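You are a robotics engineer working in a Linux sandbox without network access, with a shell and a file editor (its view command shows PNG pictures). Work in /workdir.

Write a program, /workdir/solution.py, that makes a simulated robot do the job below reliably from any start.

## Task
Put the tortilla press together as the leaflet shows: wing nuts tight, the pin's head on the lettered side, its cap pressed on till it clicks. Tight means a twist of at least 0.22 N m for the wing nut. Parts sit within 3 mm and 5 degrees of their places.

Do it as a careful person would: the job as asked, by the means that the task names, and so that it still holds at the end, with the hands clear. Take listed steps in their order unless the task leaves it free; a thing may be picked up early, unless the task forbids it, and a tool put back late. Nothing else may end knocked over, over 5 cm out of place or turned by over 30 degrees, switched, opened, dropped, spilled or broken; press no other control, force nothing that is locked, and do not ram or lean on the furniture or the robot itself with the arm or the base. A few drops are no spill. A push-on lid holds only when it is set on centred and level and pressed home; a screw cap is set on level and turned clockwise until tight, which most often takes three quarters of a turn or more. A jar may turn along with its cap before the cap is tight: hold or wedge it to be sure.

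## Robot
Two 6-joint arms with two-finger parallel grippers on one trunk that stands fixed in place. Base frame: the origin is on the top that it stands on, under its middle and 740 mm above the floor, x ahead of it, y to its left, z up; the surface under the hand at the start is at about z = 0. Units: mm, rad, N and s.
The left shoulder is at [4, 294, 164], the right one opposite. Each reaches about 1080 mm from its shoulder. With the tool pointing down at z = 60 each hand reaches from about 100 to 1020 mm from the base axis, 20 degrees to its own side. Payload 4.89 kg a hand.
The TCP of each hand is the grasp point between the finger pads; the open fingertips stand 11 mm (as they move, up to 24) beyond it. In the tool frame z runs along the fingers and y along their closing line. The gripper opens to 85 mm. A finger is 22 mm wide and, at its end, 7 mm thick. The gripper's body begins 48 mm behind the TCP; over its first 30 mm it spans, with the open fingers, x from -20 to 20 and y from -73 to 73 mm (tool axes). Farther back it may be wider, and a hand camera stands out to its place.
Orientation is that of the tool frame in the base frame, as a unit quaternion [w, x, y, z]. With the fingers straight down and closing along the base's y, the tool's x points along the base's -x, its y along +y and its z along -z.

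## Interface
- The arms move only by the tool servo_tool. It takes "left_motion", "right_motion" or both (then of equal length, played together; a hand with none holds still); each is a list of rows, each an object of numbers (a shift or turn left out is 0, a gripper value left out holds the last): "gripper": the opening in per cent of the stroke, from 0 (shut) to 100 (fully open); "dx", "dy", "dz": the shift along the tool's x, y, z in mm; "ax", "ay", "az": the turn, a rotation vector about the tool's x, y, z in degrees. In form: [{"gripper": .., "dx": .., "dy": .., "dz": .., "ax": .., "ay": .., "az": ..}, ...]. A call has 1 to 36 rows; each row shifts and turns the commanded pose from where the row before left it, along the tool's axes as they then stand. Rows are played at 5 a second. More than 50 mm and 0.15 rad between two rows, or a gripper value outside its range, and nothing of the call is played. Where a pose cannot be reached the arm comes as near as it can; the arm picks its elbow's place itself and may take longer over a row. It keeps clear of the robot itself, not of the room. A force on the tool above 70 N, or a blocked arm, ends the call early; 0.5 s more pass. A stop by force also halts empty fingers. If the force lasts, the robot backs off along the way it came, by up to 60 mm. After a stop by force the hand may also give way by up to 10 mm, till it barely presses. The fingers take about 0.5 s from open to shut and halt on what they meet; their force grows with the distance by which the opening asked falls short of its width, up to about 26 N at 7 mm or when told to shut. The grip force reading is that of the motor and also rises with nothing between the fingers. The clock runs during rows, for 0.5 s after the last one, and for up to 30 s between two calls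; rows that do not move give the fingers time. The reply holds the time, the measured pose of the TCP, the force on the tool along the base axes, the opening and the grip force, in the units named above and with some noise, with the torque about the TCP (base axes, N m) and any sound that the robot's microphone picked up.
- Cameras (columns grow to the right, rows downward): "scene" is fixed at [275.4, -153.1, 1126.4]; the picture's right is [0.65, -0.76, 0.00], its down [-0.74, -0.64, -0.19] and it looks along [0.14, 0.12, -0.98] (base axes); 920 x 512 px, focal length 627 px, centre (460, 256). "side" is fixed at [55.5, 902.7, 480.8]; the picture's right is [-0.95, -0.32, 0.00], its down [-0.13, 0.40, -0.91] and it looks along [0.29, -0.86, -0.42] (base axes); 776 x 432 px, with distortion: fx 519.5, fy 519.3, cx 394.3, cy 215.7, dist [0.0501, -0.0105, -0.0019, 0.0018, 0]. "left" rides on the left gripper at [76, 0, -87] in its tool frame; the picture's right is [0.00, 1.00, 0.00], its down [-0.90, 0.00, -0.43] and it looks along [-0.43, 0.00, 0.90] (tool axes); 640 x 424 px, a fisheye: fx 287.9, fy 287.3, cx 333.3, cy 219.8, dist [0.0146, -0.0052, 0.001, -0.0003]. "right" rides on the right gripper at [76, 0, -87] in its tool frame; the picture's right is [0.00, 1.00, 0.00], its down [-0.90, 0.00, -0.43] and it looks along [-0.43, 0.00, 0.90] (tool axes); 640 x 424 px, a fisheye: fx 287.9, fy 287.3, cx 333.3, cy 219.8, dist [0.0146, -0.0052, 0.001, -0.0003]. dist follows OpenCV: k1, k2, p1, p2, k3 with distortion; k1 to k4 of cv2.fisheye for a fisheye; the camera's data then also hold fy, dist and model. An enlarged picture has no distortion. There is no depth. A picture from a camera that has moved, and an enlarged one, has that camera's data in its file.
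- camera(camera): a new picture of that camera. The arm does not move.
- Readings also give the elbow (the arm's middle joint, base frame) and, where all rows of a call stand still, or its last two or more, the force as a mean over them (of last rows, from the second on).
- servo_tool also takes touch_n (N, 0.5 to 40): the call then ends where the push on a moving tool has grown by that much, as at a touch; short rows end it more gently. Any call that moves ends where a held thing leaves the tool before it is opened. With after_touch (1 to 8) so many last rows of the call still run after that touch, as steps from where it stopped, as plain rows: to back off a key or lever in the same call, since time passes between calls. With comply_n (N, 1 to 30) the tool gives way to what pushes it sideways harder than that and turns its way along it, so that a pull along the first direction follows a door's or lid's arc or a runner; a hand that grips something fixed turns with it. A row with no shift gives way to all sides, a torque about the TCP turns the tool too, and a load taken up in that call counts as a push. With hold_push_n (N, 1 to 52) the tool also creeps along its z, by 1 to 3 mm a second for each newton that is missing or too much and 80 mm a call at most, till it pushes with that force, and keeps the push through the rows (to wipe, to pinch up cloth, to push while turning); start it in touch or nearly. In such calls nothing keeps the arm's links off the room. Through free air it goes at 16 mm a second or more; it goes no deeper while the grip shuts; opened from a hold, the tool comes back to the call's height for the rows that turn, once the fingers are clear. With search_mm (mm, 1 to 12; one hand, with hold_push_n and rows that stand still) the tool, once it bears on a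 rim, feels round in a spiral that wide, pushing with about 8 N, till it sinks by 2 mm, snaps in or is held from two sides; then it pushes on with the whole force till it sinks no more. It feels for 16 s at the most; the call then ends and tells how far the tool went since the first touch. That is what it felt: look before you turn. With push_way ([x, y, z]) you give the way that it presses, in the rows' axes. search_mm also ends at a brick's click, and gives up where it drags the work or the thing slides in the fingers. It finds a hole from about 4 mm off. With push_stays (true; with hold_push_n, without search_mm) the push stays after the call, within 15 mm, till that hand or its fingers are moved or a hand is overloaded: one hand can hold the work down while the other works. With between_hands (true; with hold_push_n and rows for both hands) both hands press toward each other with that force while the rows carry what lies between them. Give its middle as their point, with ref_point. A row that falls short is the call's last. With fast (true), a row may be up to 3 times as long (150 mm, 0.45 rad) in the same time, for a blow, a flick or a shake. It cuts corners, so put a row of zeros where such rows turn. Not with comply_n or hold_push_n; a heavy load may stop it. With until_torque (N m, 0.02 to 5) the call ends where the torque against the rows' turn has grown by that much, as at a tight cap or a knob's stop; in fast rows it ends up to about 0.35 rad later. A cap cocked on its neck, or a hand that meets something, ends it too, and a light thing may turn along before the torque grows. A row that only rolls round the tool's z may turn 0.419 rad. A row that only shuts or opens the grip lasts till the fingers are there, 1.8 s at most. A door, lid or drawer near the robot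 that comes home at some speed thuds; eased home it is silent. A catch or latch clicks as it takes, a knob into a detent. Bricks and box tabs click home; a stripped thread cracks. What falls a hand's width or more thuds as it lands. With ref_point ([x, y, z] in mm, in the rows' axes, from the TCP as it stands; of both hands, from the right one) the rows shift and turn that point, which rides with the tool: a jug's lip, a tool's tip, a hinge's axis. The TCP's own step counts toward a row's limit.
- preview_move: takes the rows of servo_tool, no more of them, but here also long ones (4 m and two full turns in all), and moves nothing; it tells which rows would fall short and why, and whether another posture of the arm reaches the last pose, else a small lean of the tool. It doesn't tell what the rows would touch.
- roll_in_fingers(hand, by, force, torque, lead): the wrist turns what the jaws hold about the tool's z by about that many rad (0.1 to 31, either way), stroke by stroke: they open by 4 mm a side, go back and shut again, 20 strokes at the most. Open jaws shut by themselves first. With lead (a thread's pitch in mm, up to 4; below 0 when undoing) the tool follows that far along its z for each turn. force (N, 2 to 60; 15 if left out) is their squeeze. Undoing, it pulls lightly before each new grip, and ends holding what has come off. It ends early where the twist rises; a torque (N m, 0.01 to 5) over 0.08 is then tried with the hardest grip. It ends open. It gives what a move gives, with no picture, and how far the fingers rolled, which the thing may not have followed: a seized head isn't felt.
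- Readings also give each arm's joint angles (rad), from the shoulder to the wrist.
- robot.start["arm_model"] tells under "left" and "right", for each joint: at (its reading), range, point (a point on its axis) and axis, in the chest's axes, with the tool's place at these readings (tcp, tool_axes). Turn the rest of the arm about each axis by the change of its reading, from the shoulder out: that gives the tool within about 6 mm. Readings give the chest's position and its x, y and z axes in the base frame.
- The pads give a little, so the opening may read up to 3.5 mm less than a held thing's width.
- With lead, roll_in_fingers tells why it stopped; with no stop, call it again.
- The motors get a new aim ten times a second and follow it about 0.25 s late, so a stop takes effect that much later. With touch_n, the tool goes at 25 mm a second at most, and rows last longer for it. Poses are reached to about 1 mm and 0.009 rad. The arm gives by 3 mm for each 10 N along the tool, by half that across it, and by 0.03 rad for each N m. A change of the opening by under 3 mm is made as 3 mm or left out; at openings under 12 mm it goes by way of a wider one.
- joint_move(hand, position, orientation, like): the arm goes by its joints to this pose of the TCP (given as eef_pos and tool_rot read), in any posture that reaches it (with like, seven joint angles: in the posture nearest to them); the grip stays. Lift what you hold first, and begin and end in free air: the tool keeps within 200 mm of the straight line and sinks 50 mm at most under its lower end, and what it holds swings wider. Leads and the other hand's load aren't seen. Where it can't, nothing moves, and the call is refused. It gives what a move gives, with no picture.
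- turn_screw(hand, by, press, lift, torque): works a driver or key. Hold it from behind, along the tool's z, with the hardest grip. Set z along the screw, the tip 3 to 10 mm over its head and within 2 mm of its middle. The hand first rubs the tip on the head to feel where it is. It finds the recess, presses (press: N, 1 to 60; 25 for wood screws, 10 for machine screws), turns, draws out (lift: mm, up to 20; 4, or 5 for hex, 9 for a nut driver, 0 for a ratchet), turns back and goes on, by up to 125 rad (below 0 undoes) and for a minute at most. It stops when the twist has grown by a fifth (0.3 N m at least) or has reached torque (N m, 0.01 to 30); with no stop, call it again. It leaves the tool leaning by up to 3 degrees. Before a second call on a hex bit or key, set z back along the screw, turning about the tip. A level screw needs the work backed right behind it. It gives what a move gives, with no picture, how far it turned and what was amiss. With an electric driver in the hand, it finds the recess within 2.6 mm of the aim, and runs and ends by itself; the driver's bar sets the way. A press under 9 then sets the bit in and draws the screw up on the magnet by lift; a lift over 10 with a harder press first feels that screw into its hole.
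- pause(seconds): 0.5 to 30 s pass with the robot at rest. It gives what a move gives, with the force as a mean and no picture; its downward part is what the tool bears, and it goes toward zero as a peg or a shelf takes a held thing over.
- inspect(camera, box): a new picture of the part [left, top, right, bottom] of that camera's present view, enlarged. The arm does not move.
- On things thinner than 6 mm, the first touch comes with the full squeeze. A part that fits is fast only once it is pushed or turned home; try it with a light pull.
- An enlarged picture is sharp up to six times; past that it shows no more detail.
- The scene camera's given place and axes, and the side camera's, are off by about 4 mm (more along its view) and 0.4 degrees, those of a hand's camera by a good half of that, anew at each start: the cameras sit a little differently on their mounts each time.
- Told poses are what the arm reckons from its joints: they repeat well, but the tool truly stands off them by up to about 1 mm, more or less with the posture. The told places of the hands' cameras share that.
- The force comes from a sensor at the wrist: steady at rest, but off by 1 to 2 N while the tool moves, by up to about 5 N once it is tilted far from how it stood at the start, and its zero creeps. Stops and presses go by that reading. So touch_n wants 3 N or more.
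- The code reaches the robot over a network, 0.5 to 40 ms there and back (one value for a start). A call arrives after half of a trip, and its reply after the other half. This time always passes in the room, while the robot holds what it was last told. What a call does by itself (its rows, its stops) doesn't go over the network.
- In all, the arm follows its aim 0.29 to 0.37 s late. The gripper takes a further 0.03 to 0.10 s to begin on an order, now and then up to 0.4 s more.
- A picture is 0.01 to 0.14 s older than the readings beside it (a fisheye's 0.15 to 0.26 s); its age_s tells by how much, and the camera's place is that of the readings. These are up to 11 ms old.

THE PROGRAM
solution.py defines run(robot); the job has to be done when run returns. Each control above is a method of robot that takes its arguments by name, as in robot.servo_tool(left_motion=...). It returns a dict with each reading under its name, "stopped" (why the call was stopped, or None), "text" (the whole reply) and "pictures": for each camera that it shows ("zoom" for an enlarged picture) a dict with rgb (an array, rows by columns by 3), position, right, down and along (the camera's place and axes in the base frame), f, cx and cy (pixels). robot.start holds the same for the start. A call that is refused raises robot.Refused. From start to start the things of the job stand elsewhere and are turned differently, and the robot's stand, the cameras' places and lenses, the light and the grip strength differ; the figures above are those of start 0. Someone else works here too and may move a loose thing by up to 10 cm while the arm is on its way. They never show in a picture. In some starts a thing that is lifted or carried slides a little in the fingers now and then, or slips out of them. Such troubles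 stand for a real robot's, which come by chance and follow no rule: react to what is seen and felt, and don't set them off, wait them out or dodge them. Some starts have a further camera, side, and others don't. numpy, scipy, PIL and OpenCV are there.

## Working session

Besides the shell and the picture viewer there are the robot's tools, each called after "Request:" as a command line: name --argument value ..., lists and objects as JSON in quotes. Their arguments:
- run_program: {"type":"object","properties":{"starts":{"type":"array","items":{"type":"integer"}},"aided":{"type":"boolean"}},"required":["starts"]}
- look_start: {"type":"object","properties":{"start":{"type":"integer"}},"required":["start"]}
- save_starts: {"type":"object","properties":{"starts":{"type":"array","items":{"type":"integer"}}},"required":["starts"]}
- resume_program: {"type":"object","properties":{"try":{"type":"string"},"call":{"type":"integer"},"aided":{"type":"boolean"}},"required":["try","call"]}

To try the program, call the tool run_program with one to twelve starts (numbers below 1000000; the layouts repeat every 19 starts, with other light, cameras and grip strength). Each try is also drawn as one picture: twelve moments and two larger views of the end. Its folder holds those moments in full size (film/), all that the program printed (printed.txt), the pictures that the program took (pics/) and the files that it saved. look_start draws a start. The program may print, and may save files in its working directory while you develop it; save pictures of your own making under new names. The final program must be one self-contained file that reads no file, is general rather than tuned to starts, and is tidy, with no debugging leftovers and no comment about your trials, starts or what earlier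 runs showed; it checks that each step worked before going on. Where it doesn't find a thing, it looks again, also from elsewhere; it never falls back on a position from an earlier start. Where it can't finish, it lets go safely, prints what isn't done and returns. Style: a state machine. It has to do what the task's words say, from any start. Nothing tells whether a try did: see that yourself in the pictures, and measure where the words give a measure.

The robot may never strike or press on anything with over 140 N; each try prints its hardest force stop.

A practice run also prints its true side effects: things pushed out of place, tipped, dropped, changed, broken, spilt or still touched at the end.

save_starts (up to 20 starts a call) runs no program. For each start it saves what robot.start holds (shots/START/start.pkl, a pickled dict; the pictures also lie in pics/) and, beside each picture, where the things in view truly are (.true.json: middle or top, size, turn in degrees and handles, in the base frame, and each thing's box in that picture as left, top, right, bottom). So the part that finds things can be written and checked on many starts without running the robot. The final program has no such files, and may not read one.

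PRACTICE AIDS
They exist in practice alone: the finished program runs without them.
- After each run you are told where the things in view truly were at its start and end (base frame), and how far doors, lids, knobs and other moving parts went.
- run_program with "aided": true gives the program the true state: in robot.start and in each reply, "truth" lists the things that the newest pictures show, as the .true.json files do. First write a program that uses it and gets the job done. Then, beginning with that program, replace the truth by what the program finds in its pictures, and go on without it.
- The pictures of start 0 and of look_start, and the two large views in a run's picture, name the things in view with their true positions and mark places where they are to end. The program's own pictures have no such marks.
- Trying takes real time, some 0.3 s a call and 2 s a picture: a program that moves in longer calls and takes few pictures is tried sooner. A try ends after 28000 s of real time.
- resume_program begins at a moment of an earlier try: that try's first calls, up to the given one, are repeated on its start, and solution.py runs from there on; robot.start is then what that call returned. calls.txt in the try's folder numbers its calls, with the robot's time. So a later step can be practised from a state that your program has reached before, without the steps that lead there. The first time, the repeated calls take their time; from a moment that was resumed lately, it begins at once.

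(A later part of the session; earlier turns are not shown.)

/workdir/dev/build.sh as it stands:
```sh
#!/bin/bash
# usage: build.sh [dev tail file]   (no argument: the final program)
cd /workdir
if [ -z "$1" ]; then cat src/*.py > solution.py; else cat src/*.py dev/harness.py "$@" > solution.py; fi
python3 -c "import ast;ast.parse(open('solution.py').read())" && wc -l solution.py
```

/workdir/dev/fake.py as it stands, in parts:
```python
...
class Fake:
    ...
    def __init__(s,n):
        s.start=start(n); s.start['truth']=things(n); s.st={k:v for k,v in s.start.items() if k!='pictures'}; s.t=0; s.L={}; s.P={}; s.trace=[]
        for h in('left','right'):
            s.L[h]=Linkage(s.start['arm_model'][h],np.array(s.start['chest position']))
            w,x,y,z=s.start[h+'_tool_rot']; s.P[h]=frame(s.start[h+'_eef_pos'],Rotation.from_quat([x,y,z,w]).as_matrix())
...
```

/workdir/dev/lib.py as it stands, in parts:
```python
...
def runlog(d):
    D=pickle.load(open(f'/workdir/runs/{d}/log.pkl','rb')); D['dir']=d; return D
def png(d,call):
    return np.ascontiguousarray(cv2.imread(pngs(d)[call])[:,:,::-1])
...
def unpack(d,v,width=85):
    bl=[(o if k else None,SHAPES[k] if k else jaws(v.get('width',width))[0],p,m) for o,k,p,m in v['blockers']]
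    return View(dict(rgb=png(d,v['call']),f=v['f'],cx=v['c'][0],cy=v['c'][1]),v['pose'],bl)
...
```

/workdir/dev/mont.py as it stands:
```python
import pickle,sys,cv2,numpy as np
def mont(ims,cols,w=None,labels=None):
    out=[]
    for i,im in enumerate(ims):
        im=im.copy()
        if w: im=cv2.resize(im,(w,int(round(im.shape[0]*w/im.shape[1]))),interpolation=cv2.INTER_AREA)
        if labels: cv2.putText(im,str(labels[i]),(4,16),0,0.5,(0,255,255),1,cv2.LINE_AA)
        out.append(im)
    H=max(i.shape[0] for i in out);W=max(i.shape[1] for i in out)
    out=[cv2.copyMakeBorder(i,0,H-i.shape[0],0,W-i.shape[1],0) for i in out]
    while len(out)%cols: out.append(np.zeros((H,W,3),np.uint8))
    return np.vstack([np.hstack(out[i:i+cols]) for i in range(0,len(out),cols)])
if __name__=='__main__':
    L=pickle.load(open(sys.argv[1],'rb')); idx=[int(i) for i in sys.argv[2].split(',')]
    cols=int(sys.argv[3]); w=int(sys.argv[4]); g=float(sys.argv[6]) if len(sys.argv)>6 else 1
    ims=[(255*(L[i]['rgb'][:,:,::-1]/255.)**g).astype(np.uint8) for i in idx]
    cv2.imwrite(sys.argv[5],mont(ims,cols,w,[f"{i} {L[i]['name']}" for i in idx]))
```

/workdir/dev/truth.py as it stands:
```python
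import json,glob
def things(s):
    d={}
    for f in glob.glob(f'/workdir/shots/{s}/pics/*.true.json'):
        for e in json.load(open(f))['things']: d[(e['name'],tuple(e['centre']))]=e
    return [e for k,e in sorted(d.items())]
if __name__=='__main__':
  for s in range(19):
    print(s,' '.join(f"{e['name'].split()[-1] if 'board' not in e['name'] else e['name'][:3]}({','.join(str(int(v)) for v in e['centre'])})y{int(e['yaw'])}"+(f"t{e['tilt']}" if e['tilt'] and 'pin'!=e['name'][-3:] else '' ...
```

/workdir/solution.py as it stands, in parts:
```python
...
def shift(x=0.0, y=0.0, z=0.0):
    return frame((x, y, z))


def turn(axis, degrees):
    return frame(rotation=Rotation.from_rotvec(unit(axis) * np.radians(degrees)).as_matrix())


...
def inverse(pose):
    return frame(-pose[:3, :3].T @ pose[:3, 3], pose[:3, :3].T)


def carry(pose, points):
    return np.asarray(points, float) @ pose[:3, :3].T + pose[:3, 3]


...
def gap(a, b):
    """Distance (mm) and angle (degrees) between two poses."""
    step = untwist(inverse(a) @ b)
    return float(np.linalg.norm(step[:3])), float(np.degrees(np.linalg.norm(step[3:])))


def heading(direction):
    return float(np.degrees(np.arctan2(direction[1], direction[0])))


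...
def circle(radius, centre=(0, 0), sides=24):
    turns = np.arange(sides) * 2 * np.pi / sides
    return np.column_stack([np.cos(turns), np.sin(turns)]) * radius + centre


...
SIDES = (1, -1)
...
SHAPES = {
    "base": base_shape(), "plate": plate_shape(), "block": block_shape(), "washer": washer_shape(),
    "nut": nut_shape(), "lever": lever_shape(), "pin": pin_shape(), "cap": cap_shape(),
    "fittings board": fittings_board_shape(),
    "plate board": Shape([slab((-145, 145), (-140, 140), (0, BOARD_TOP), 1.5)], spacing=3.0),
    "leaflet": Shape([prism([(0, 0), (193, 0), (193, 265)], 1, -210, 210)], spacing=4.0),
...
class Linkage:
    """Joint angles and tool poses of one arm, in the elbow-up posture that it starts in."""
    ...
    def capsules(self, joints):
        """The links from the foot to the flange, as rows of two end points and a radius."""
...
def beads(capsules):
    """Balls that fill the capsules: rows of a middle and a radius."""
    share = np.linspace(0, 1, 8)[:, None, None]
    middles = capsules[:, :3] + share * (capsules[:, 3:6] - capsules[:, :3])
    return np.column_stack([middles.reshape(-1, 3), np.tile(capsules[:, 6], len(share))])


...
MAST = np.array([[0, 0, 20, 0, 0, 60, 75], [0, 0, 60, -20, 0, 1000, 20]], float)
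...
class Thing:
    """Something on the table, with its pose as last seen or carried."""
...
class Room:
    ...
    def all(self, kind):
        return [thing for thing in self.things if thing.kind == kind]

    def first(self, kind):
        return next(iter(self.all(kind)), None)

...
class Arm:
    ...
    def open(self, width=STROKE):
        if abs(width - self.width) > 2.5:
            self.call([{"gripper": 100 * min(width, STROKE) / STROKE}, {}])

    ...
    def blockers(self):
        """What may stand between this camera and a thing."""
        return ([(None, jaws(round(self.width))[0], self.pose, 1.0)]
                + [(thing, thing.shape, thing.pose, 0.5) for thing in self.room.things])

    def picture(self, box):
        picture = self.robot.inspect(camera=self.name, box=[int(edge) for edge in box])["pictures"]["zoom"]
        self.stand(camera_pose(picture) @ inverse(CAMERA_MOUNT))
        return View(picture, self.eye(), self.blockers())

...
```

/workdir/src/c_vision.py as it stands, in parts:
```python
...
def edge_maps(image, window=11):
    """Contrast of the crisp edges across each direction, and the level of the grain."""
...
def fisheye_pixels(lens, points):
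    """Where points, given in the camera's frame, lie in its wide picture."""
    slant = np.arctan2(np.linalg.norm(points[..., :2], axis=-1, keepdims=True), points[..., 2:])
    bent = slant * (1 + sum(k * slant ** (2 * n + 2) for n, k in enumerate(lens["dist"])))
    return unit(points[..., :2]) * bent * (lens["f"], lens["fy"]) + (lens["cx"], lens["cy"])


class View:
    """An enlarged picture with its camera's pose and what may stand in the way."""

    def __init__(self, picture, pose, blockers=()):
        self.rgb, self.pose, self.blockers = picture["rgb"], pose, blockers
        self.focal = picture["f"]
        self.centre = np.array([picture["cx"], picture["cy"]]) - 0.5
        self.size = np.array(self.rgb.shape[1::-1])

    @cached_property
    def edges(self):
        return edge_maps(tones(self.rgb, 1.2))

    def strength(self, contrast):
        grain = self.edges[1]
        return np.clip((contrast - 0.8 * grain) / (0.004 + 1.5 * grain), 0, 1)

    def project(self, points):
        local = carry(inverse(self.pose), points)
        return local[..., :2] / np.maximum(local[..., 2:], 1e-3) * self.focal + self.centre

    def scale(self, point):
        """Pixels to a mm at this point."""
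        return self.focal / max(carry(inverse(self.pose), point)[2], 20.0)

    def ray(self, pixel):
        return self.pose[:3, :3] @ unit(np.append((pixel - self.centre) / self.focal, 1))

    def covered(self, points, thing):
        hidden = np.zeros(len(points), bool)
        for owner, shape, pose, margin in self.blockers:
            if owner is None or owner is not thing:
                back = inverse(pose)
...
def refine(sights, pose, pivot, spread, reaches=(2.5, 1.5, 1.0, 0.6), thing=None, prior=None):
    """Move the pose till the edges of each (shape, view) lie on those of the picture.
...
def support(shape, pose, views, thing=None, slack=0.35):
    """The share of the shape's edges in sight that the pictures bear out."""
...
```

Request:
run_program --starts '[0,2,5,6,8,10,11,12,13,14,15,18]' --aided true

```text
start 0: the program ran to its end; ended at 80 s after 83 calls; force stops 0; side effects: none; picture: runs/009_start0/film.png
truly, at the start (base frame, mm): press base middle [386.0, 58.0, 56.0], turned -91.0 degrees; top plate middle [398.0, 358.0, 38.0], turned -93.0 degrees; press lever middle [248.0, 334.0, 22.0], turned -89.0 degrees; lever pin middle [379.0, -308.0, 21.0], turned -86.0 degrees; bearing block middle [246.0, -227.0, 22.0], turned 107.0 degrees; washer middle [380.0, -182.0, 19.0], turned 4.0 degrees; bearing block middle [479.0, -267.0, 22.0], turned 74.0 degrees; washer middle [384.0, -242.0, 19.0], turned 4.0 degrees; pin cap middle [374.0, -402.0, 9.0], turned -112.0 degrees; wing nut middle [279.0, -132.0, 10.0], turned -170.0 degrees; wing nut middle [192.0, -144.0, 10.0], turned 58.0 degrees; press leaflet middle [628.0, 52.0, 133.0], turned -89.0 degrees; fittings board middle [364.0, -244.0, 11.0],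 turned -86.0 degrees
truly, at the end (base frame, mm): press base middle [386.0, 58.0, 56.0], turned -91.0 degrees; top plate middle [398.0, 358.0, 38.0], turned -93.0 degrees; press lever middle [248.0, 334.0, 22.0], turned -89.0 degrees; lever pin middle [379.0, -308.0, 21.0], turned -86.0 degrees; bearing block middle [246.0, -227.0, 22.0], turned 107.0 degrees; washer middle [380.0, -182.0, 19.0], turned 4.0 degrees; bearing block middle [479.0, -267.0, 22.0], turned 74.0 degrees; washer middle [384.0, -242.0, 19.0], turned 4.0 degrees; pin cap middle [374.0, -402.0, 9.0], turned -112.0 degrees; wing nut middle [279.0, -132.0, 10.0], turned -170.0 degrees; wing nut middle [192.0, -144.0, 10.0], turned 58.0 degrees; fittings board middle [364.0, -244.0, 11.0], turned -86.0 degrees; press leaflet middle [628.0, 52.0, 133.0], turned -89.0 degrees; plate board middle [387.0, 373.0, 5.0], turned -89.0 degrees
2 [ 0.01 -0.26 -0.26] 2 [ 0.2 -0.1  0.1] 4 [-0.7  0.2  0. ]

start 2: the program ran to its end; ended at 85 s after 87 calls; force stops 0; side effects: none; picture: runs/009_start2/film.png
truly, at the start (base frame, mm): press base middle [371.0, 70.0, 56.0], turned -95.0 degrees; top plate middle [429.0, 396.0, 38.0], turned -89.0 degrees; press lever middle [215.0, 462.0, 19.0], turned -114.0 degrees; lever pin middle [383.0, -309.0, 21.0], turned -86.0 degrees; bearing block middle [431.0, -132.0, 22.0], turned 91.0 degrees; washer middle [382.0, -184.0, 19.0], turned 4.0 degrees; bearing block middle [541.0, -325.0, 12.0], turned -45.0 degrees; washer middle [387.0, -244.0, 19.0], turned 4.0 degrees; pin cap middle [531.0, -263.0, 9.0], turned 71.0 degrees; wing nut middle [236.0, -69.0, 10.0], turned 102.0 degrees; wing nut middle [240.0, -357.0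, 11.0], turned 6.0 degrees; press leaflet middle [631.0, 74.0, 133.0], turned -89.0 degrees; plate board middle [389.0, 395.0, 5.0], turned -89.0 degrees; fittings board middle [367.0, -245.0, 11.0], turned -86.0 degrees
truly, at the end (base frame, mm): press base middle [371.0, 70.0, 56.0], turned -95.0 degrees; top plate middle [429.0, 396.0, 38.0], turned -89.0 degrees; press lever middle [215.0, 462.0, 19.0], turned -114.0 degrees; lever pin middle [383.0, -309.0, 21.0], turned -86.0 degrees; bearing block middle [431.0, -132.0, 22.0], turned 91.0 degrees; washer middle [382.0, -184.0, 19.0], turned 4.0 degrees; bearing block middle [541.0, -325.0, 12.0], turned -45.0 degrees; washer middle [387.0, -244.0, 19.0], turned 4.0 degrees; pin cap middle [531.0, -263.0, 9.0], turned 71.0 degrees; wing nut middle [236.0, -69.0, 10.0], turned 102.0 degrees; wing nut middle [240.0, -357.0, 11.0], turned 6.0 degrees; fittings board middle [367.0, -245.0, 11.0], turned -86.0 degrees; press leaflet middle [631.0, 74.0, 133.0], turned -89.0 degrees; plate board middle [389.0, 395.0, 5.0], turned -89.0 degrees
4 [-0.13  0.13 -0.13] 4 [-0.1 -0.2 -0.2] 4 [-0.7 -0.2 -0.2]

start 5: the program ran to its end; ended at 75 s after 81 calls; force stops 0; side effects: none; picture: runs/009_start5/film.png
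truly, at the start (base frame, mm): press base middle [363.0, 63.0, 56.0], turned -90.0 degrees; top plate middle [427.0, 376.0, 38.0], turned -89.0 degrees; press lever middle [277.0, 374.0, 22.0], turned -89.0 degrees; lever pin middle [393.0, -314.0, 21.0], turned -86.0 degrees; bearing block middle [478.0, -368.0, 18.0], turned -45.0 degrees; washer middle [393.0, -189.0, 19.0], turned 4.0 degrees; bearing block middle [520.0, -246.0, 12.0], turned 72.0 degrees; washer middle [397.0, -249.0, 19.0], turned 4.0 degrees; pin cap middle [462.0, -169.0, 19.0], turned 106.0 degrees; wing nut middle [188.0, -71.0, 10.0], turned 106.0 degrees; wing nut middle [237.0, -166.0, 12.0], turned 16.0 degrees; press leaflet middle [626.0, 52.0, 133.0], turned -90.0 degrees; fittings board middle [377.0, -250.0, 11.0], turned -86.0 degrees; plate board middle [387.0, 375.0, 5.0], turned -89.0 degrees
truly, at the end (base frame, mm): press base middle [363.0, 63.0, 56.0], turned -90.0 degrees; top plate middle [427.0, 376.0, 38.0], turned -89.0 degrees; press lever middle [277.0, 374.0, 22.0], turned -89.0 degrees; lever pin middle [393.0, -314.0, 21.0], turned -86.0 degrees; bearing block middle [478.0, -368.0, 18.0], turned -45.0 degrees; washer middle [393.0, -189.0, 19.0], turned 4.0 degrees; bearing block middle [520.0, -246.0, 12.0], turned 72.0 degrees; washer middle [397.0, -249.0, 19.0], turned 4.0 degrees; pin cap middle [462.0, -169.0, 19.0], turned 106.0 degrees; wing nut middle [188.0, -71.0, 10.0], turned 106.0 degrees; wing nut middle [237.0, -166.0, 12.0], turned 16.0 degrees; fittings board middle [377.0, -250.0, 11.0], turned -86.0 degrees; press leaflet middle [626.0, 52.0, 133.0], turned -90.0 degrees; plate board middle [387.0, 375.0, 5.0], turned -89.0 degrees
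1 [-0.09  0.14  0.23] 3 [ 0.  -0.2  0.4] 2 [-0.2  0.1 -0.1]

start 6: the program ran to its end; ended at 77 s after 84 calls; force stops 0; side effects: none; picture: runs/009_start6/film.png
truly, at the start (base frame, mm): press base middle [345.0, -5.0, 56.0], turned -85.0 degrees; top plate middle [377.0, 337.0, 38.0], turned -90.0 degrees; press lever middle [228.0, 338.0, 22.0], turned -90.0 degrees; lever pin middle [342.0, -362.0, 21.0], turned -91.0 degrees; bearing block middle [261.0, -216.0, 22.0], turned 17.0 degrees; washer middle [352.0, -237.0, 19.0], turned -1.0 degrees; bearing block middle [465.0, -393.0, 18.0], turned 55.0 degrees; washer middle [351.0, -297.0, 19.0], turned -1.0 degrees; pin cap middle [416.0, -292.0, 19.0], turned 167.0 degrees; wing nut middle [200.0, -168.0, 10.0], turned -47.0 degrees; wing nut middle [356.0, -423.0, 10.0], turned -72.0 degrees; press leaflet middle [570.0, 10.0, 133.0], turned -91.0 degrees; fittings board middle [331.0, -297.0, 11.0], turned -91.0 degrees
truly, at the end (base frame, mm): press base middle [345.0, -5.0, 56.0], turned -85.0 degrees; top plate middle [377.0, 337.0, 38.0], turned -90.0 degrees; press lever middle [228.0, 338.0, 22.0], turned -90.0 degrees; lever pin middle [342.0, -362.0, 21.0], turned -91.0 degrees; bearing block middle [261.0, -216.0, 22.0], turned 17.0 degrees; washer middle [352.0, -237.0, 19.0], turned -1.0 degrees; bearing block middle [465.0, -393.0, 18.0], turned 55.0 degrees; washer middle [351.0, -297.0, 19.0], turned -1.0 degrees; pin cap middle [416.0, -292.0, 19.0], turned 167.0 degrees; wing nut middle [200.0, -168.0, 10.0], turned -47.0 degrees; wing nut middle [356.0, -423.0, 10.0], turned -72.0 degrees; fittings board middle [331.0, -297.0, 11.0], turned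 -91.0 degrees; press leaflet middle [570.0, 10.0, 133.0], turned -91.0 degrees
4 [ 0.16  0.35 -0.42] 4 [0.3 0.  0.1] 1 [ 0.   0.3 -0.3]

start 8: the program ran to its end; ended at 81 s after 81 calls; force stops 0; side effects: none; picture: runs/009_start8/film.png
truly, at the start (base frame, mm): press base middle [346.0, -47.0, 56.0], turned -89.0 degrees; top plate middle [358.0, 309.0, 38.0], turned -95.0 degrees; press lever middle [201.0, 105.0, 20.0], turned -91.0 degrees; lever pin middle [340.0, -405.0, 21.0], turned -90.0 degrees; bearing block middle [391.0, -461.0, 19.0], turned 107.0 degrees; washer middle [348.0, -280.0, 19.0], turned 0.0 degrees; bearing block middle [445.0, -349.0, 22.0], turned -54.0 degrees; washer middle [348.0, -340.0, 19.0], turned 0.0 degrees; pin cap middle [169.0, -184.0, 9.0], turned -71.0 degrees; wing nut middle [145.0, -230.0, 10.0], turned 1.0 degrees; wing nut middle [237.0, -317.0, 20.0], turned -48.0 degrees; press leaflet middle [573.0, -50.0, 133.0], turned -90.0 degrees; fittings board middle [328.0, -340.0, 11.0], turned -90.0 degrees; plate board middle [338.0, 275.0, 5.0], turned -90.0 degrees
truly, at the end (base frame, mm): press base middle [346.0, -47.0, 56.0], turned -89.0 degrees; top plate middle [358.0, 309.0, 38.0], turned -95.0 degrees; press lever middle [201.0, 105.0, 20.0], turned -91.0 degrees; lever pin middle [340.0, -405.0, 21.0], turned -90.0 degrees; bearing block middle [391.0, -461.0, 19.0], turned 107.0 degrees; washer middle [348.0, -280.0, 19.0], turned 0.0 degrees; bearing block middle [445.0, -349.0, 22.0], turned -54.0 degrees; washer middle [348.0, -340.0, 19.0], turned 0.0 degrees; pin cap middle [169.0, -184.0, 9.0], turned -71.0 degrees; wing nut middle [145.0, -230.0, 10.0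], turned 1.0 degrees; wing nut middle [237.0, -317.0, 20.0], turned -48.0 degrees; fittings board middle [328.0, -340.0, 11.0], turned -90.0 degrees; press leaflet middle [573.0, -50.0, 133.0], turned -90.0 degrees
4 [ 0.82  0.15 -0.46] 1 [ 0.1 -0.1  0.5] 1 [ 0.   0.2 -0.3]

start 10: the program ran to its end; ended at 75 s after 82 calls; force stops 0; side effects: none; picture: runs/009_start10/film.png
truly, at the start (base frame, mm): press base middle [364.0, 64.0, 56.0], turned -89.0 degrees; top plate middle [428.0, 432.0, 38.0], turned 98.0 degrees; press lever middle [271.0, 382.0, 22.0], turned -90.0 degrees; lever pin middle [389.0, -305.0, 21.0], turned -90.0 degrees; bearing block middle [526.0, -288.0, 12.0], turned -78.0 degrees; washer middle [398.0, -180.0, 19.0], turned 0.0 degrees; bearing block middle [392.0, -384.0, 12.0], turned 171.0 degrees; washer middle [398.0, -240.0, 19.0], turned 0.0 degrees; pin cap middle [238.0, -118.0, 9.0], turned -36.0 degrees; wing nut middle [462.0, -365.0, 10.0], turned 150.0 degrees; wing nut middle [365.0, -166.0, 20.0], turned 101.0 degrees; press leaflet middle [619.0, 59.0, 133.0], turned -90.0 degrees; fittings board middle [378.0, -240.0, 11.0], turned -90.0 degrees
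truly, at the end (base frame, mm): press base middle [364.0, 64.0, 56.0], turned -89.0 degrees; top plate middle [428.0, 432.0, 38.0], turned 98.0 degrees; press lever middle [271.0, 382.0, 22.0], turned -90.0 degrees; lever pin middle [389.0, -305.0, 21.0], turned -90.0 degrees; bearing block middle [526.0, -288.0, 12.0], turned -78.0 degrees; washer middle [398.0, -180.0, 19.0], turned 0.0 degrees; bearing block middle [483.0, -402.0, 12.0], turned -168.0 degrees; washer middle [398.0, -240.0, 19.0], turned 0.0 degrees; pin cap middle [238.0, -118.0, 9.0], turned -36.0 degrees; wing nut middle [462.0, -365.0, 10.0], turned 150.0 degrees; wing nut middle [365.0, -166.0, 20.0], turned 101.0 degrees; fittings board middle [378.0, -240.0, 11.0], turned -90.0 degrees; press leaflet middle [619.0, 59.0, 133.0], turned -90.0 degrees; plate board middle [381.0, 382.0, 5.0], turned -90.0 degrees
4 [ 0.13 -0.03  0.14] 2 [ 0.  -0.1  0.4] 1 [ 0.  -0.  -0.3]

start 11: the program ran to its end; ended at 82 s after 85 calls; force stops 0; side effects: none; picture: runs/009_start11/film.png
truly, at the start (base frame, mm): press base middle [378.0, 42.0, 56.0], turned -92.0 degrees; top plate middle [432.0, 379.0, 38.0], turned -90.0 degrees; press lever middle [283.0, 378.0, 22.0], turned -90.0 degrees; lever pin middle [390.0, -305.0, 21.0], turned -90.0 degrees; bearing block middle [468.0, -182.0, 22.0], turned -90.0 degrees; washer middle [398.0, -180.0, 19.0], turned 0.0 degrees; bearing block middle [424.0, -373.0, 18.0], turned 113.0 degrees; washer middle [398.0, -240.0, 19.0], turned 0.0 degrees; pin cap middle [283.0, -393.0, 9.0], turned 58.0 degrees; wing nut middle [264.0, -343.0, 20.0], turned 155.0 degrees; wing nut middle [190.0, -132.0, 10.0], turned 166.0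 degrees; press leaflet middle [629.0, 54.0, 133.0], turned -90.0 degrees; fittings board middle [378.0, -240.0, 11.0], turned -90.0 degrees
truly, at the end (base frame, mm): press base middle [378.0, 42.0, 56.0], turned -92.0 degrees; top plate middle [432.0, 379.0, 38.0], turned -90.0 degrees; press lever middle [283.0, 378.0, 22.0], turned -90.0 degrees; lever pin middle [390.0, -305.0, 21.0], turned -90.0 degrees; bearing block middle [468.0, -182.0, 22.0], turned -90.0 degrees; washer middle [398.0, -180.0, 19.0], turned 0.0 degrees; bearing block middle [424.0, -373.0, 18.0], turned 113.0 degrees; washer middle [398.0, -240.0, 19.0], turned 0.0 degrees; pin cap middle [283.0, -393.0, 9.0], turned 58.0 degrees; wing nut middle [264.0, -343.0, 20.0], turned 155.0 degrees; wing nut middle [190.0, -132.0, 10.0], turned 166.0 degrees; fittings board middle [378.0, -240.0, 11.0], turned -90.0 degrees; press leaflet middle [629.0, 54.0, 133.0], turned -90.0 degrees; plate board middle [392.0, 379.0, 5.0], turned -90.0 degrees
2 [ 0.11 -0.16 -0.1 ] 4 [ 0.2  0.1 -0.6] 4 [-0.1  0.5 -0.2]

start 12: the program ran to its end; ended at 76 s after 82 calls; force stops 0; side effects: none; picture: runs/009_start12/film.png
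truly, at the start (base frame, mm): press base middle [313.0, 5.0, 56.0], turned -94.0 degrees; top plate middle [367.0, 340.0, 38.0], turned -89.0 degrees; press lever middle [221.0, 425.0, 22.0], turned -79.0 degrees; lever pin middle [340.0, -355.0, 21.0], turned -90.0 degrees; bearing block middle [500.0, -368.0, 12.0], turned -50.0 degrees; washer middle [348.0, -230.0, 19.0], turned 0.0 degrees; bearing block middle [437.0, -378.0, 22.0], turned -101.0 degrees; washer middle [348.0, -290.0, 19.0], turned 0.0 degrees; pin cap middle [422.0, -324.0, 19.0], turned 160.0 degrees; wing nut middle [218.0, -291.0, 20.0], turned -68.0 degrees; wing nut middle [377.0, -416.0, 10.0], turned -128.0 degrees; fittings board middle [328.0, -290.0, 11.0], turned -90.0 degrees; press leaflet middle [567.0, 17.0, 133.0], turned -89.0 degrees
truly, at the end (base frame, mm): press base middle [313.0, 5.0, 56.0], turned -94.0 degrees; top plate middle [367.0, 340.0, 38.0], turned -89.0 degrees; press lever middle [221.0, 425.0, 22.0], turned -79.0 degrees; lever pin middle [340.0, -355.0, 21.0], turned -90.0 degrees; bearing block middle [500.0, -368.0, 12.0], turned -50.0 degrees; washer middle [348.0, -230.0, 19.0], turned 0.0 degrees; bearing block middle [437.0, -378.0, 22.0], turned -101.0 degrees; washer middle [348.0, -290.0, 19.0], turned 0.0 degrees; pin cap middle [422.0, -324.0, 19.0], turned 160.0 degrees; wing nut middle [218.0, -291.0, 20.0], turned -68.0 degrees; wing nut middle [377.0, -416.0, 10.0], turned -128.0 degrees; fittings board middle [328.0, -290.0, 11.0], turned -90.0 degrees; press leaflet middle [567.0, 17.0, 133.0], turned -89.0 degrees
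2 [ 0.19 -0.14  0.12] 3 [ 0.2 -0.2 -0.2] 2 [ 0.2 -0.2 -0.2]

start 13: the program ran to its end; ended at 76 s after 84 calls; force stops 0; side effects: none; picture: runs/009_start13/film.png
truly, at the start (base frame, mm): press base middle [370.0, 52.0, 56.0], turned -94.0 degrees; top plate middle [428.0, 388.0, 38.0], turned -91.0 degrees; press lever middle [278.0, 390.0, 22.0], turned -91.0 degrees; lever pin middle [377.0, -306.0, 21.0], turned -88.0 degrees; bearing block middle [512.0, -309.0, 17.0], turned -169.0 degrees; washer middle [382.0, -180.0, 19.0], turned 2.0 degrees; bearing block middle [332.0, -379.0, 17.0], turned 74.0 degrees; washer middle [384.0, -240.0, 19.0], turned 2.0 degrees; pin cap middle [277.0, -245.0, 19.0], turned -21.0 degrees; wing nut middle [455.0, -369.0, 10.0], turned -69.0 degrees; wing nut middle [463.0, -169.0, 20.0], turned -104.0 degrees; press leaflet middle [618.0, 59.0, 133.0], turned -91.0 degrees; fittings board middle [364.0, -241.0, 11.0], turned -88.0 degrees
truly, at the end (base frame, mm): press base middle [370.0, 52.0, 56.0], turned -94.0 degrees; top plate middle [428.0, 388.0, 38.0], turned -91.0 degrees; press lever middle [278.0, 390.0, 22.0], turned -91.0 degrees; lever pin middle [377.0, -306.0, 21.0], turned -88.0 degrees; bearing block middle [512.0, -309.0, 17.0], turned -169.0 degrees; washer middle [382.0, -180.0, 19.0], turned 2.0 degrees; bearing block middle [332.0, -379.0, 17.0], turned 74.0 degrees; washer middle [384.0, -240.0, 19.0], turned 2.0 degrees; pin cap middle [277.0, -245.0, 19.0], turned -21.0 degrees; wing nut middle [455.0, -369.0, 10.0], turned -69.0 degrees; wing nut middle [463.0, -169.0, 20.0], turned -104.0 degrees; fittings board middle [364.0, -241.0, 11.0],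 turned -88.0 degrees; press leaflet middle [618.0, 59.0, 133.0], turned -91.0 degrees; plate board middle [388.0, 388.0, 5.0], turned -91.0 degrees
4 [-0.56 -0.5  -0.22] 4 [-0.4  0.7  0. ] 1 [ 0.  -0.2 -0.6]

start 14: the program ran to its end; ended at 82 s after 86 calls; force stops 0; side effects: none; picture: runs/009_start14/film.png
truly, at the start (base frame, mm): press base middle [382.0, 62.0, 56.0], turned -85.0 degrees; top plate middle [423.0, 394.0, 38.0], turned -91.0 degrees; press lever middle [219.0, 284.0, 18.0], turned -100.0 degrees; lever pin middle [389.0, -305.0, 21.0], turned -90.0 degrees; bearing block middle [551.0, -287.0, 12.0], turned -33.0 degrees; washer middle [398.0, -180.0, 19.0], turned 0.0 degrees; bearing block middle [283.0, -363.0, 19.0], turned 45.0 degrees; washer middle [398.0, -240.0, 19.0], turned 0.0 degrees; pin cap middle [206.0, -113.0, 9.0], turned -72.0 degrees; wing nut middle [216.0, -17.0, 10.0], turned 95.0 degrees; wing nut middle [346.0, -165.0, 20.0], turned -45.0 degrees; press leaflet middle [614.0, 65.0, 133.0], turned -91.0 degrees; fittings board middle [378.0, -240.0, 11.0], turned -90.0 degrees
truly, at the end (base frame, mm): press base middle [382.0, 62.0, 56.0], turned -85.0 degrees; top plate middle [423.0, 394.0, 38.0], turned -91.0 degrees; press lever middle [219.0, 284.0, 18.0], turned -100.0 degrees; lever pin middle [389.0, -305.0, 21.0], turned -90.0 degrees; bearing block middle [551.0, -287.0, 12.0], turned -33.0 degrees; washer middle [398.0, -180.0, 19.0], turned 0.0 degrees; bearing block middle [283.0, -363.0, 19.0], turned 45.0 degrees; washer middle [398.0, -240.0, 19.0], turned 0.0 degrees; pin cap middle [206.0, -113.0, 9.0], turned -72.0 degrees; wing nut middle [216.0,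 -17.0, 10.0], turned 95.0 degrees; wing nut middle [346.0, -165.0, 20.0], turned -45.0 degrees; fittings board middle [378.0, -240.0, 11.0], turned -90.0 degrees; press leaflet middle [614.0, 65.0, 133.0], turned -91.0 degrees; plate board middle [383.0, 394.0, 5.0], turned -91.0 degrees
4 [ 0.6  -0.45 -0.31] 3 [-0.2  0.   0. ] 4 [-0.5  0.1  0.4]

start 15: the program ran to its end; ended at 84 s after 85 calls; force stops 0; side effects: none; picture: runs/009_start15/film.png
truly, at the start (base frame, mm): press base middle [343.0, -4.0, 56.0], turned -89.0 degrees; top plate middle [379.0, 353.0, 38.0], turned -89.0 degrees; press lever middle [209.0, 417.0, 22.0], turned -81.0 degrees; lever pin middle [336.0, -359.0, 21.0], turned -87.0 degrees; bearing block middle [201.0, -25.0, 12.0], turned 94.0 degrees; washer middle [338.0, -233.0, 19.0], turned 3.0 degrees; bearing block middle [186.0, -283.0, 18.0], turned 136.0 degrees; washer middle [341.0, -293.0, 19.0], turned 3.0 degrees; pin cap middle [181.0, -99.0, 9.0], turned -30.0 degrees; wing nut middle [213.0, -372.0, 20.0], turned -25.0 degrees; wing nut middle [368.0, -417.0, 11.0], turned -88.0 degrees; press leaflet middle [581.0, 31.0, 133.0], turned -89.0 degrees; fittings board middle [321.0, -294.0, 11.0], turned -87.0 degrees
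truly, at the end (base frame, mm): press base middle [343.0, -4.0, 56.0], turned -89.0 degrees; top plate middle [379.0, 353.0, 38.0], turned -89.0 degrees; press lever middle [209.0, 417.0, 22.0], turned -81.0 degrees; lever pin middle [336.0, -359.0, 21.0], turned -87.0 degrees; bearing block middle [201.0, -25.0, 12.0], turned 94.0 degrees; washer middle [338.0, -233.0, 19.0], turned 3.0 degrees; bearing block middle [186.0, -283.0, 18.0], turned 136.0 degrees; washer middle [341.0, -293.0, 19.0], turned 3.0 degrees; pin cap middle [181.0, -99.0, 9.0], turned -30.0 degrees; wing nut middle [213.0, -372.0, 20.0], turned -25.0 degrees; wing nut middle [368.0, -417.0, 11.0], turned -88.0 degrees; fittings board middle [321.0, -294.0, 11.0], turned -87.0 degrees; press leaflet middle [581.0, 31.0, 133.0], turned -89.0 degrees; plate board middle [339.0, 352.0, 5.0], turned -89.0 degrees
2 [0.26 0.06 0.28] 4 [ 0.4 -0.2  0.2] 4 [ 0.3  0.5 -0.3]

start 18: the program ran to its end; ended at 81 s after 84 calls; force stops 0; side effects: none; picture: runs/009_start18/film.png
truly, at the start (base frame, mm): press base middle [395.0, 61.0, 56.0], turned -88.0 degrees; top plate middle [429.0, 413.0, 38.0], turned -6.0 degrees; press lever middle [214.0, 162.0, 12.0], turned -92.0 degrees; lever pin middle [390.0, -305.0, 21.0], turned -90.0 degrees; bearing block middle [230.0, -216.0, 12.0], turned 91.0 degrees; washer middle [398.0, -180.0, 19.0], turned 0.0 degrees; bearing block middle [496.0, -256.0, 22.0], turned 14.0 degrees; washer middle [398.0, -240.0, 19.0], turned 0.0 degrees; pin cap middle [460.0, -383.0, 9.0], turned 177.0 degrees; wing nut middle [244.0, -88.0, 10.0], turned 83.0 degrees; wing nut middle [210.0, -152.0, 10.0], turned 103.0 degrees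; press leaflet middle [627.0, 56.0, 133.0], turned -92.0 degrees; fittings board middle [378.0, -240.0, 11.0], turned -90.0 degrees
truly, at the end (base frame, mm): press base middle [395.0, 61.0, 56.0], turned -88.0 degrees; top plate middle [429.0, 413.0, 38.0], turned -6.0 degrees; press lever middle [214.0, 162.0, 12.0], turned -92.0 degrees; lever pin middle [390.0, -305.0, 21.0], turned -90.0 degrees; bearing block middle [230.0, -216.0, 12.0], turned 91.0 degrees; washer middle [398.0, -180.0, 19.0], turned 0.0 degrees; bearing block middle [496.0, -256.0, 22.0], turned 14.0 degrees; washer middle [398.0, -240.0, 19.0], turned 0.0 degrees; pin cap middle [460.0, -383.0, 9.0], turned 177.0 degrees; wing nut middle [244.0, -88.0, 10.0], turned 83.0 degrees; wing nut middle [210.0, -152.0, 10.0], turned 103.0 degrees; fittings board middle [378.0, -240.0, 11.0], turned -90.0 degrees; press leaflet middle [627.0, 56.0, 133.0], turned -92.0 degrees; plate board middle [398.0, 387.0, 5.0], turned -91.0 degrees
3 [-0.02 -0.28  0.14] 2 [0.1 0.  0.2] 4 [0.1 0.7 0.5]
```

```bash
cd /workdir
cat >> dev/lib.py <<'E'
DATA={int(d.split('start')[1]):os.path.basename(d) for d in glob.glob('/workdir/runs/00[79]_start*')}
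def surveys(d):
    D=runlog(d); out=[]; st=D['start']; Ls={h:Linkage(st['arm_model'][h],np.array(st['chest position'])) for h in('left','right')}
    for e in D['log']:
        if e['what']=='survey':
            v=unpack(d,e['view']); v.blockers=v.blockers[:1]
            r=[c[3] for c in D['calls'] if c[0]<e['view']['call'] and c[1]=='servo_tool'][-1]
            v.capsules=np.vstack([MAST]+[Ls[h].capsules(np.delete(r[h+'_joint angles'],2))[0][:4] for h in Ls]); out.append(v)
    return out
KIND={'press base':'base','top plate':'plate','press lever':'lever','lever pin':'pin','bearing block':'block','pin cap':'cap','wing nut':'nut','press leaflet':'leaflet'}
def truths(d,kind):
    return [e for l in runlog(d)['log'] if l['what']=='truth' for e in l['things'] if KIND.get(e['name'],e['name'])==kind]
E
cat > src/h_find.py <<'E'


# ---------------------------------------------------------------- finding the large things

MAP_STEP = 2.0
MAP_X, MAP_Y = np.arange(40, 700, MAP_STEP), np.arange(-700, 640, MAP_STEP)
FACES = {
    "base": ((300, 190), (0, 0, 23), (23,)),
    "plate": ((185, 180), (-117.5, 0, 17), (27, 17)),
    "lever": ((256, 22), (122, 0, 12), (34, 25)),
    "fittings board": ((220, 240), (0, 0, 9), (9,)),
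    "plate board": ((290, 280), (0, 0, 9), (9,)),
}


def map_points(height):
    return np.stack(np.broadcast_arrays(MAP_X[:, None], MAP_Y, height), -1)


def map_view(view, image, height):
    """An image of this view laid out on the table's map, and where it holds anything."""
    pixels = view.project(map_points(height)).astype(np.float32)
    return (cv2.remap(image, pixels, None, cv2.INTER_LINEAR, borderMode=cv2.BORDER_REPLICATE),
            ((pixels > 3) & (pixels < view.size - 4)).all(-1))


def map_slopes(views, height):
    """For each view the gradients of its tones on the map, and the weight of each cell."""
    maps = []
    for view in views:
        image, valid = map_view(view, view.tones, height)
        valid &= map_view(view, view.robot_mask(), height)[0] == 0
        gx, gy = cv2.Sobel(image, -1, 0, 1, scale=1 / 8), cv2.Sobel(image, -1, 1, 0, scale=1 / 8)
        maps.append(np.dstack([(gx * gx).sum(2), (gx * gy).sum(2), (gy * gy).sum(2)]) * valid[..., None])
    return np.max([m[..., 0] + m[..., 2] for m in maps], 0), np.array(maps)


def rectangles(views, size, height, count):
    """The likeliest places of a level rectangle at this height: (x, y, yaw), best first."""
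    maps = map_slopes(views, height)[1]
    energy = maps[..., 0] + maps[..., 2]
    tensor = (maps / (energy + 0.012 ** 2)[..., None]).sum(0) / np.maximum((energy > 0).sum(0), 1)[..., None]
    tensor = cv2.GaussianBlur(tensor.astype(np.float32), (0, 0), 0.8)
    shape = np.array(tensor.shape[:2])
    length, width = (round(edge / MAP_STEP / 2) for edge in size)
    found = []
    for yaw in np.arange(0, 180, 2.0):
        axes = turn(Z, yaw)[:2, :2]
        extent = (np.abs(axes.T) @ shape).astype(int)
        origin = shape / 2 - axes @ extent / 2
        turned = cv2.warpAffine(tensor, np.column_stack([axes[::-1, ::-1], origin[::-1]]), tuple(extent[::-1]),
                                flags=cv2.INTER_LINEAR | cv2.WARP_INVERSE_MAP)
        cosine, sine = np.cos(np.radians(2 * yaw)), np.sin(np.radians(2 * yaw))
        lean = turned @ np.float32([cosine, 2 * sine, -cosine])
        ends = cv2.blur(np.maximum(lean, 0), (2 * width + 1, 1))
        sides = cv2.blur(np.maximum(-lean, 0), (1, 2 * length + 1))
        score = sum(np.roll(np.sqrt(np.abs(edge)), side * step, axis) for side in SIDES
                    for edge, step, axis in ((ends, length, 0), (sides, width, 1)))
        for _ in range(3):
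            best, cell = cv2.minMaxLoc(score)[1::2]
            cv2.circle(score, cell, 5, 0, -1)
            found.append((best, *((origin + axes @ cell[::-1]) * MAP_STEP + (MAP_X[0], MAP_Y[0])), yaw))
    places = []
    for _, x, y, yaw in sorted(found, reverse=True):
        if all(np.hypot(x - a, y - b) > 9 or abs((yaw - c + 90) % 180 - 90) > 5 for a, b, c in places):
            places.append((x, y, yaw))
    return places[:count]


def fit_large(kind, pose, views, reaches=(6, 4, 2.5, 1.5), thing=None):
    shape = SHAPES[kind]
    spread = (8, 8, 4, 6, 2, 4) if kind == "lever" else (8, 8, 1, 0.05, 0.05, 4)
    return refine([(shape, view) for view in views], pose, pose @ shift(*shape.centre), spread, reaches, thing)


def find_large(kind, views):
    """The best pose of a large flat thing, and how well the pictures bear it out."""
    size, middle, heights = FACES[kind]
    fits = []
    for height in heights:
        for x, y, yaw in rectangles(views, size, height, 4):
            for flip in range(0, 360, 90 if abs(size[0] - size[1]) < 8 else 180):
                pose = shift(x, y, height) @ turn(Z, yaw + flip) @ shift(*np.negative(middle))
                pose = fit_large(kind, pose, views)
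                fits.append((support(SHAPES[kind], pose, views, slack=1.5), pose))
    return sorted(fits, key=lambda fit: -fit[0])
E
python3 - <<'E'
p='/workdir/src/c_vision.py'; s=open(p).read()
s=s.replace('''    def __init__(self, picture, pose, blockers=()):
        self.rgb, self.pose, self.blockers = picture["rgb"], pose, blockers
''','''    def __init__(self, picture, pose, blockers=(), capsules=()):
        self.rgb, self.pose, self.blockers, self.capsules = picture["rgb"], pose, blockers, capsules
''')
s=s.replace('''    @cached_property
    def edges(self):
        return edge_maps(tones(self.rgb, 1.2))
''','''    @cached_property
    def tones(self):
        return tones(self.rgb, 1.2)

    @cached_property
    def edges(self):
        return edge_maps(self.tones)

    def robot_mask(self):
        """Where the robot's own links stand in the picture."""
        mask = np.zeros(self.size[::-1], np.uint8)
        for *middle, radius in beads(self.capsules):
            if carry(inverse(self.pose), middle)[2] > 2 * radius:
                cv2.circle(mask, self.project(middle).astype(int), int((radius + 14) * self.scale(middle)), 1, -1)
        return mask
''')
open(p,'w').write(s)
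E
cat > dev/t3.py <<'E'
from lib import *
cv2.setNumThreads(1)
for s in map(int,sys.argv[1].split(',')):
    d=DATA[s]; V=surveys(d); out=f'{s:2d} '
    for kind in ('base','plate','lever','fittings board','plate board'):
        t=time.time(); f=find_large(kind,V); q,p=f[0]; T=truths(d,kind); c=carry(p,SHAPES[kind].centre)
        nxt=next((a for a,b in f if np.linalg.norm(carry(b,SHAPES[kind].centre)-c)>5 or gap(b,p)[1]>5),0)
        e=(np.round(c-T[0]['centre']).astype(int).tolist(),round((heading(p[:3,0])-T[0]['yaw']+180)%360-180)) if T else '?'
        out+=f"{kind[:5]} {q:.2f}/{nxt:.2f} {e} {time.time()-t:.0f}s | "
        th=Thing(kind,p)
        for v in V: v.blockers.append((th,th.shape,p,.5))
    print(out.replace(', ',','),flush=True)
E
cd dev; export OMP_NUM_THREADS=1 OPENBLAS_NUM_THREADS=1; (python3 t3.py 0,1,2,3,4,5,6,7,8 > /tmp/a.txt 2>&1 &  python3 t3.py 9,10,11,12,13,14,15,16,18 > /tmp/b.txt 2>&1; wait); cat /tmp/a.txt /tmp/b.txt
```

```text
 0 base 0.78/0.46 ([2,-1,-3],0) 2s | plate 0.79/0.32 ([0,2,2],1) 3s | lever 0.72/0.68 ([1,0,1],1) 2s | fitti 0.67/0.66 ([1,-1,0],0) 1s | plate 0.96/0.96 ([-1,2,2],0) 1s | 
 1 base 0.63/0.37 ([3,2,-4],0) 2s | plate 0.55/0.50 ([2,2,-3],0) 3s | lever 0.88/0.87 ([2,-2,6],1) 2s | fitti 0.74/0.58 ([2,0,1],0) 1s | plate 0.91/0.91 ([0,3,1],180) 1s | 
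 2 base 0.80/0.48 ([1,-2,-1],0) 2s | plate 0.73/0.50 ([2,-1,-2],0) 4s | lever 0.95/0.88 ([1,-1,1],-1) 2s | fitti 0.69/0.54 ([0,-2,0],0) 1s | plate 0.90/0.90 ([1,-1,2],0) 1s | 
 3 base 0.76/0.42 ([1,1,1],0) 2s | plate 0.80/0.45 ([0,1,2],0) 3s | lever 0.87/0.83 ([-1,5,8],180) 2s | fitti 0.74/0.58 ([2,1,0],0) 1s | plate 0.71/0.71 ? 1s | 
 4 base 0.64/0.46 ([3,-4,-3],0) 2s | plate 0.77/0.46 ([0,-1,1],0) 3s | lever 0.62/0.57 ([2,-2,6],1) 2s | fitti 0.73/0.55 ([2,-3,0],0) 1s | plate 0.89/0.89 ([2,-1,2],0) 1s | 
 5 base 0.78/0.48 ([1,-3,-1],0) 2s | plate 0.83/0.51 ([1,-1,1],0) 4s | lever 0.97/0.92 ([1,-2,9],0) 2s | fitti 0.75/0.58 ([1,-1,1],0) 1s | plate 0.89/0.89 ([1,-1,1],180) 1s | 
 6 base 0.57/0.37 ([0,1,-3],0) 2s | plate 0.82/0.46 ([-1,1,1],-1) 4s | lever 0.63/0.60 ([0,1,5],1) 2s | fitti 0.77/0.77 ([1,-1,0],0) 1s | plate 0.93/0.93 ? 1s | 
 7 base 0.80/0.42 ([0,-1,0],0) 2s | plate 0.73/0.47 ([1,-1,-2],0) 4s | lever 0.95/0.94 ([1,-1,7],0) 2s | fitti 0.72/0.53 ([1,-1,-1],0) 1s | plate 0.87/0.87 ([0,0,1],180) 1s | 
 8 base 0.77/0.43 ([1,0,0],0) 2s | plate 0.87/0.45 ([1,-1,2],0) 4s | lever 0.50/0.48 ([142,11,-1],-89) 2s | fitti 0.57/0.52 ([2,-1,4],0) 2s | plate 0.81/0.81 ([0,0,2],-180) 1s | 
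 9 base 0.86/0.45 ([0,-1,1],0) 2s | plate 0.87/0.49 ([0,-2,1],0) 3s | lever 0.65/0.56 ([400,386,1],28) 2s | fitti 0.70/0.55 ([1,-1,0],0) 1s | plate 0.70/0.70 ([0,-1,4],0) 1s | 
10 base 0.62/0.42 ([1,-3,1],0) 1s | plate 0.59/0.45 ([3,0,-2],-1) 3s | lever 0.57/0.52 ([0,-2,8],1) 2s | fitti 0.71/0.56 ([0,-1,1],0) 1s | plate 0.78/0.78 ([-1,0,6],0) 1s | 
11 base 0.66/0.46 ([1,-1,-3],0) 1s | plate 0.71/0.50 ([1,2,-3],0) 3s | lever 0.97/0.95 ([-1,1,7],0) 2s | fitti 0.72/0.55 ([-2,0,0],0) 1s | plate 0.91/0.91 ([0,2,2],0) 1s | 
12 base 0.73/0.44 ([1,-1,-1],1) 1s | plate 0.87/0.52 ([-1,-2,2],0) 3s | lever 0.95/0.94 ([-1,-3,5],180) 2s | fitti 0.69/0.67 ([18,663,1],1) 1s | plate 0.85/0.85 ? 1s | 
13 base 0.81/0.53 ([0,-1,-1],0) 2s | plate 0.80/0.52 ([1,1,-1],0) 3s | lever 0.94/0.93 ([0,0,8],0) 2s | fitti 0.70/0.59 ([0,0,1],0) 1s | plate 0.89/0.89 ([0,2,2],0) 1s | 
14 base 0.70/0.45 ([3,-3,-3],1) 2s | plate 0.84/0.49 ([2,0,1],0) 3s | lever 0.86/0.85 ([1,2,-8],0) 2s | fitti 0.71/0.59 ([2,-2,0],0) 1s | plate 0.92/0.92 ([1,0,2],0) 1s | 
15 base 0.70/0.45 ([0,-1,-2],0) 2s | plate 0.85/0.45 ([1,-1,2],0) 3s | lever 0.92/0.90 ([5,-4,17],0) 2s | fitti 0.72/0.53 ([-1,0,1],0) 1s | plate 0.78/0.78 ([1,-1,1],180) 1s | 
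16 base 0.75/0.48 ([0,-2,-2],0) 2s | plate 0.67/0.43 ([1,-1,-3],0) 4s | lever 0.97/0.96 ([-1,0,5],0) 2s | fitti 0.65/0.49 ([-2,-1,0],0) 1s | plate 0.91/0.91 ([-1,0,1],180) 1s | 
18 base 0.74/0.46 ([3,-1,-3],-1) 2s | plate 0.81/0.48 ([-1,2,0],0) 4s | lever 0.68/0.67 ([3,1,2],0) 2s | fitti 0.72/0.58 ([1,1,0],0) 2s | plate 0.83/0.83 ([1,3,2],0) 1s | 
```

```bash
cd /workdir; cat >> dev/lib.py <<'E'
def wides(d):
    return [(dict(e['pic'],rgb=png(d,e['pic']['call'])),e['pose']) for e in runlog(d)['log'] if e['what']=='wide']
E
cat > dev/t4.py <<'E'
from lib import *
def table_edge(picture, eye, outward, across):
    """How far the wood of the table top reaches in a direction."""
    steps=np.arange(450,850,4.)
    points=steps[:,None,None]*outward+across
    pixels=fisheye_pixels(picture,carry(inverse(eye),points)).astype(np.float32)-.5
    strip=cv2.remap(tones(picture['rgb'],.7),pixels,None,cv2.INTER_LINEAR)
    red=np.percentile(strip[...,1],60,axis=1)
    fall=np.convolve(red,np.r_[-np.ones(5),np.ones(5)]/5,'valid')
    k=fall.argmax(); f2=fall.copy(); f2[max(0,k-8):k+9]=0
    return steps[k+4]+2,fall[k],f2.max()
for s in sorted(DATA):
    (pr,er),(pl,el)=wides(DATA[s]); b=truths(DATA[s],'fittings board')[0]['centre']; lf=truths(DATA[s],'leaflet')[0]['centre']
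    print(s,b[1],lf[0],*[np.round(v,2) for v in (table_edge(pr,er,-Y,np.arange(200,660,8.)[:,None]*X),table_edge(pr,er,X,np.r_[-560:-240:6.][:,None]*Y),table_edge(pl,el,Y,np.arange(150,660,8.)[:,None]*X))])
E
cd dev; python3 t4.py
```

```text
0 -244.0 628.0 [5.88e+02 1.70e-01 0.00e+00] [7.48e+02 1.60e-01 2.00e-02] [6.2e+02 2.9e-01 3.0e-02]
1 -240.0 631.0 [5.84e+02 1.50e-01 1.00e-02] [7.48e+02 1.60e-01 2.00e-02] [6.2e+02 2.8e-01 4.0e-02]
2 -245.0 631.0 [5.88e+02 1.60e-01 1.00e-02] [7.48e+02 1.60e-01 3.00e-02] [6.16e+02 2.90e-01 4.00e-02]
3 -343.0 618.0 [6.84e+02 1.70e-01 1.00e-02] [7.48e+02 1.60e-01 2.00e-02] [7.72e+02 3.50e-01 2.80e-01]
4 -240.0 572.0 [5.92e+02 1.50e-01 1.00e-02] [6.96e+02 1.80e-01 2.00e-02] [6.16e+02 3.00e-01 3.00e-02]
5 -250.0 626.0 [5.88e+02 1.70e-01 0.00e+00] [7.48e+02 1.70e-01 2.00e-02] [6.16e+02 2.80e-01 4.00e-02]
6 -297.0 570.0 [6.36e+02 1.80e-01 1.00e-02] [7.0e+02 1.9e-01 2.0e-02] [8.24e+02 3.90e-01 2.80e-01]
7 -247.0 623.0 [5.88e+02 1.60e-01 0.00e+00] [7.48e+02 1.70e-01 1.00e-02] [6.16e+02 2.80e-01 4.00e-02]
8 -340.0 573.0 [6.84e+02 1.80e-01 1.00e-02] [7.e+02 2.e-01 3.e-02] [7.68e+02 3.90e-01 2.60e-01]
9 -340.0 573.0 [6.88e+02 1.80e-01 1.00e-02] [6.96e+02 1.80e-01 3.00e-02] [7.68e+02 3.70e-01 2.70e-01]
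10 -240.0 619.0 [5.88e+02 1.60e-01 1.00e-02] [7.48e+02 1.70e-01 3.00e-02] [6.2e+02 2.9e-01 1.0e-02]
11 -240.0 629.0 [5.88e+02 1.70e-01 1.00e-02] [7.44e+02 1.70e-01 2.00e-02] [6.2e+02 2.9e-01 2.0e-02]
12 -290.0 567.0 [6.36e+02 1.80e-01 0.00e+00] [6.96e+02 1.80e-01 1.00e-02] [8.2e+02 3.9e-01 2.8e-01]
13 -241.0 618.0 [5.88e+02 1.60e-01 1.00e-02] [7.48e+02 1.60e-01 2.00e-02] [6.2e+02 2.9e-01 3.0e-02]
14 -240.0 614.0 [5.88e+02 1.60e-01 1.00e-02] [7.52e+02 1.60e-01 2.00e-02] [6.16e+02 2.80e-01 3.00e-02]
15 -294.0 581.0 [6.36e+02 1.90e-01 0.00e+00] [6.92e+02 1.80e-01 2.00e-02] [8.2e+02 4.1e-01 2.6e-01]
16 -240.0 623.0 [5.88e+02 1.60e-01 1.00e-02] [7.44e+02 1.60e-01 2.00e-02] [6.16e+02 2.80e-01 4.00e-02]
18 -240.0 627.0 [5.84e+02 1.60e-01 1.00e-02] [7.48e+02 1.80e-01 2.00e-02] [6.2e+02 2.7e-01 3.0e-02]
```

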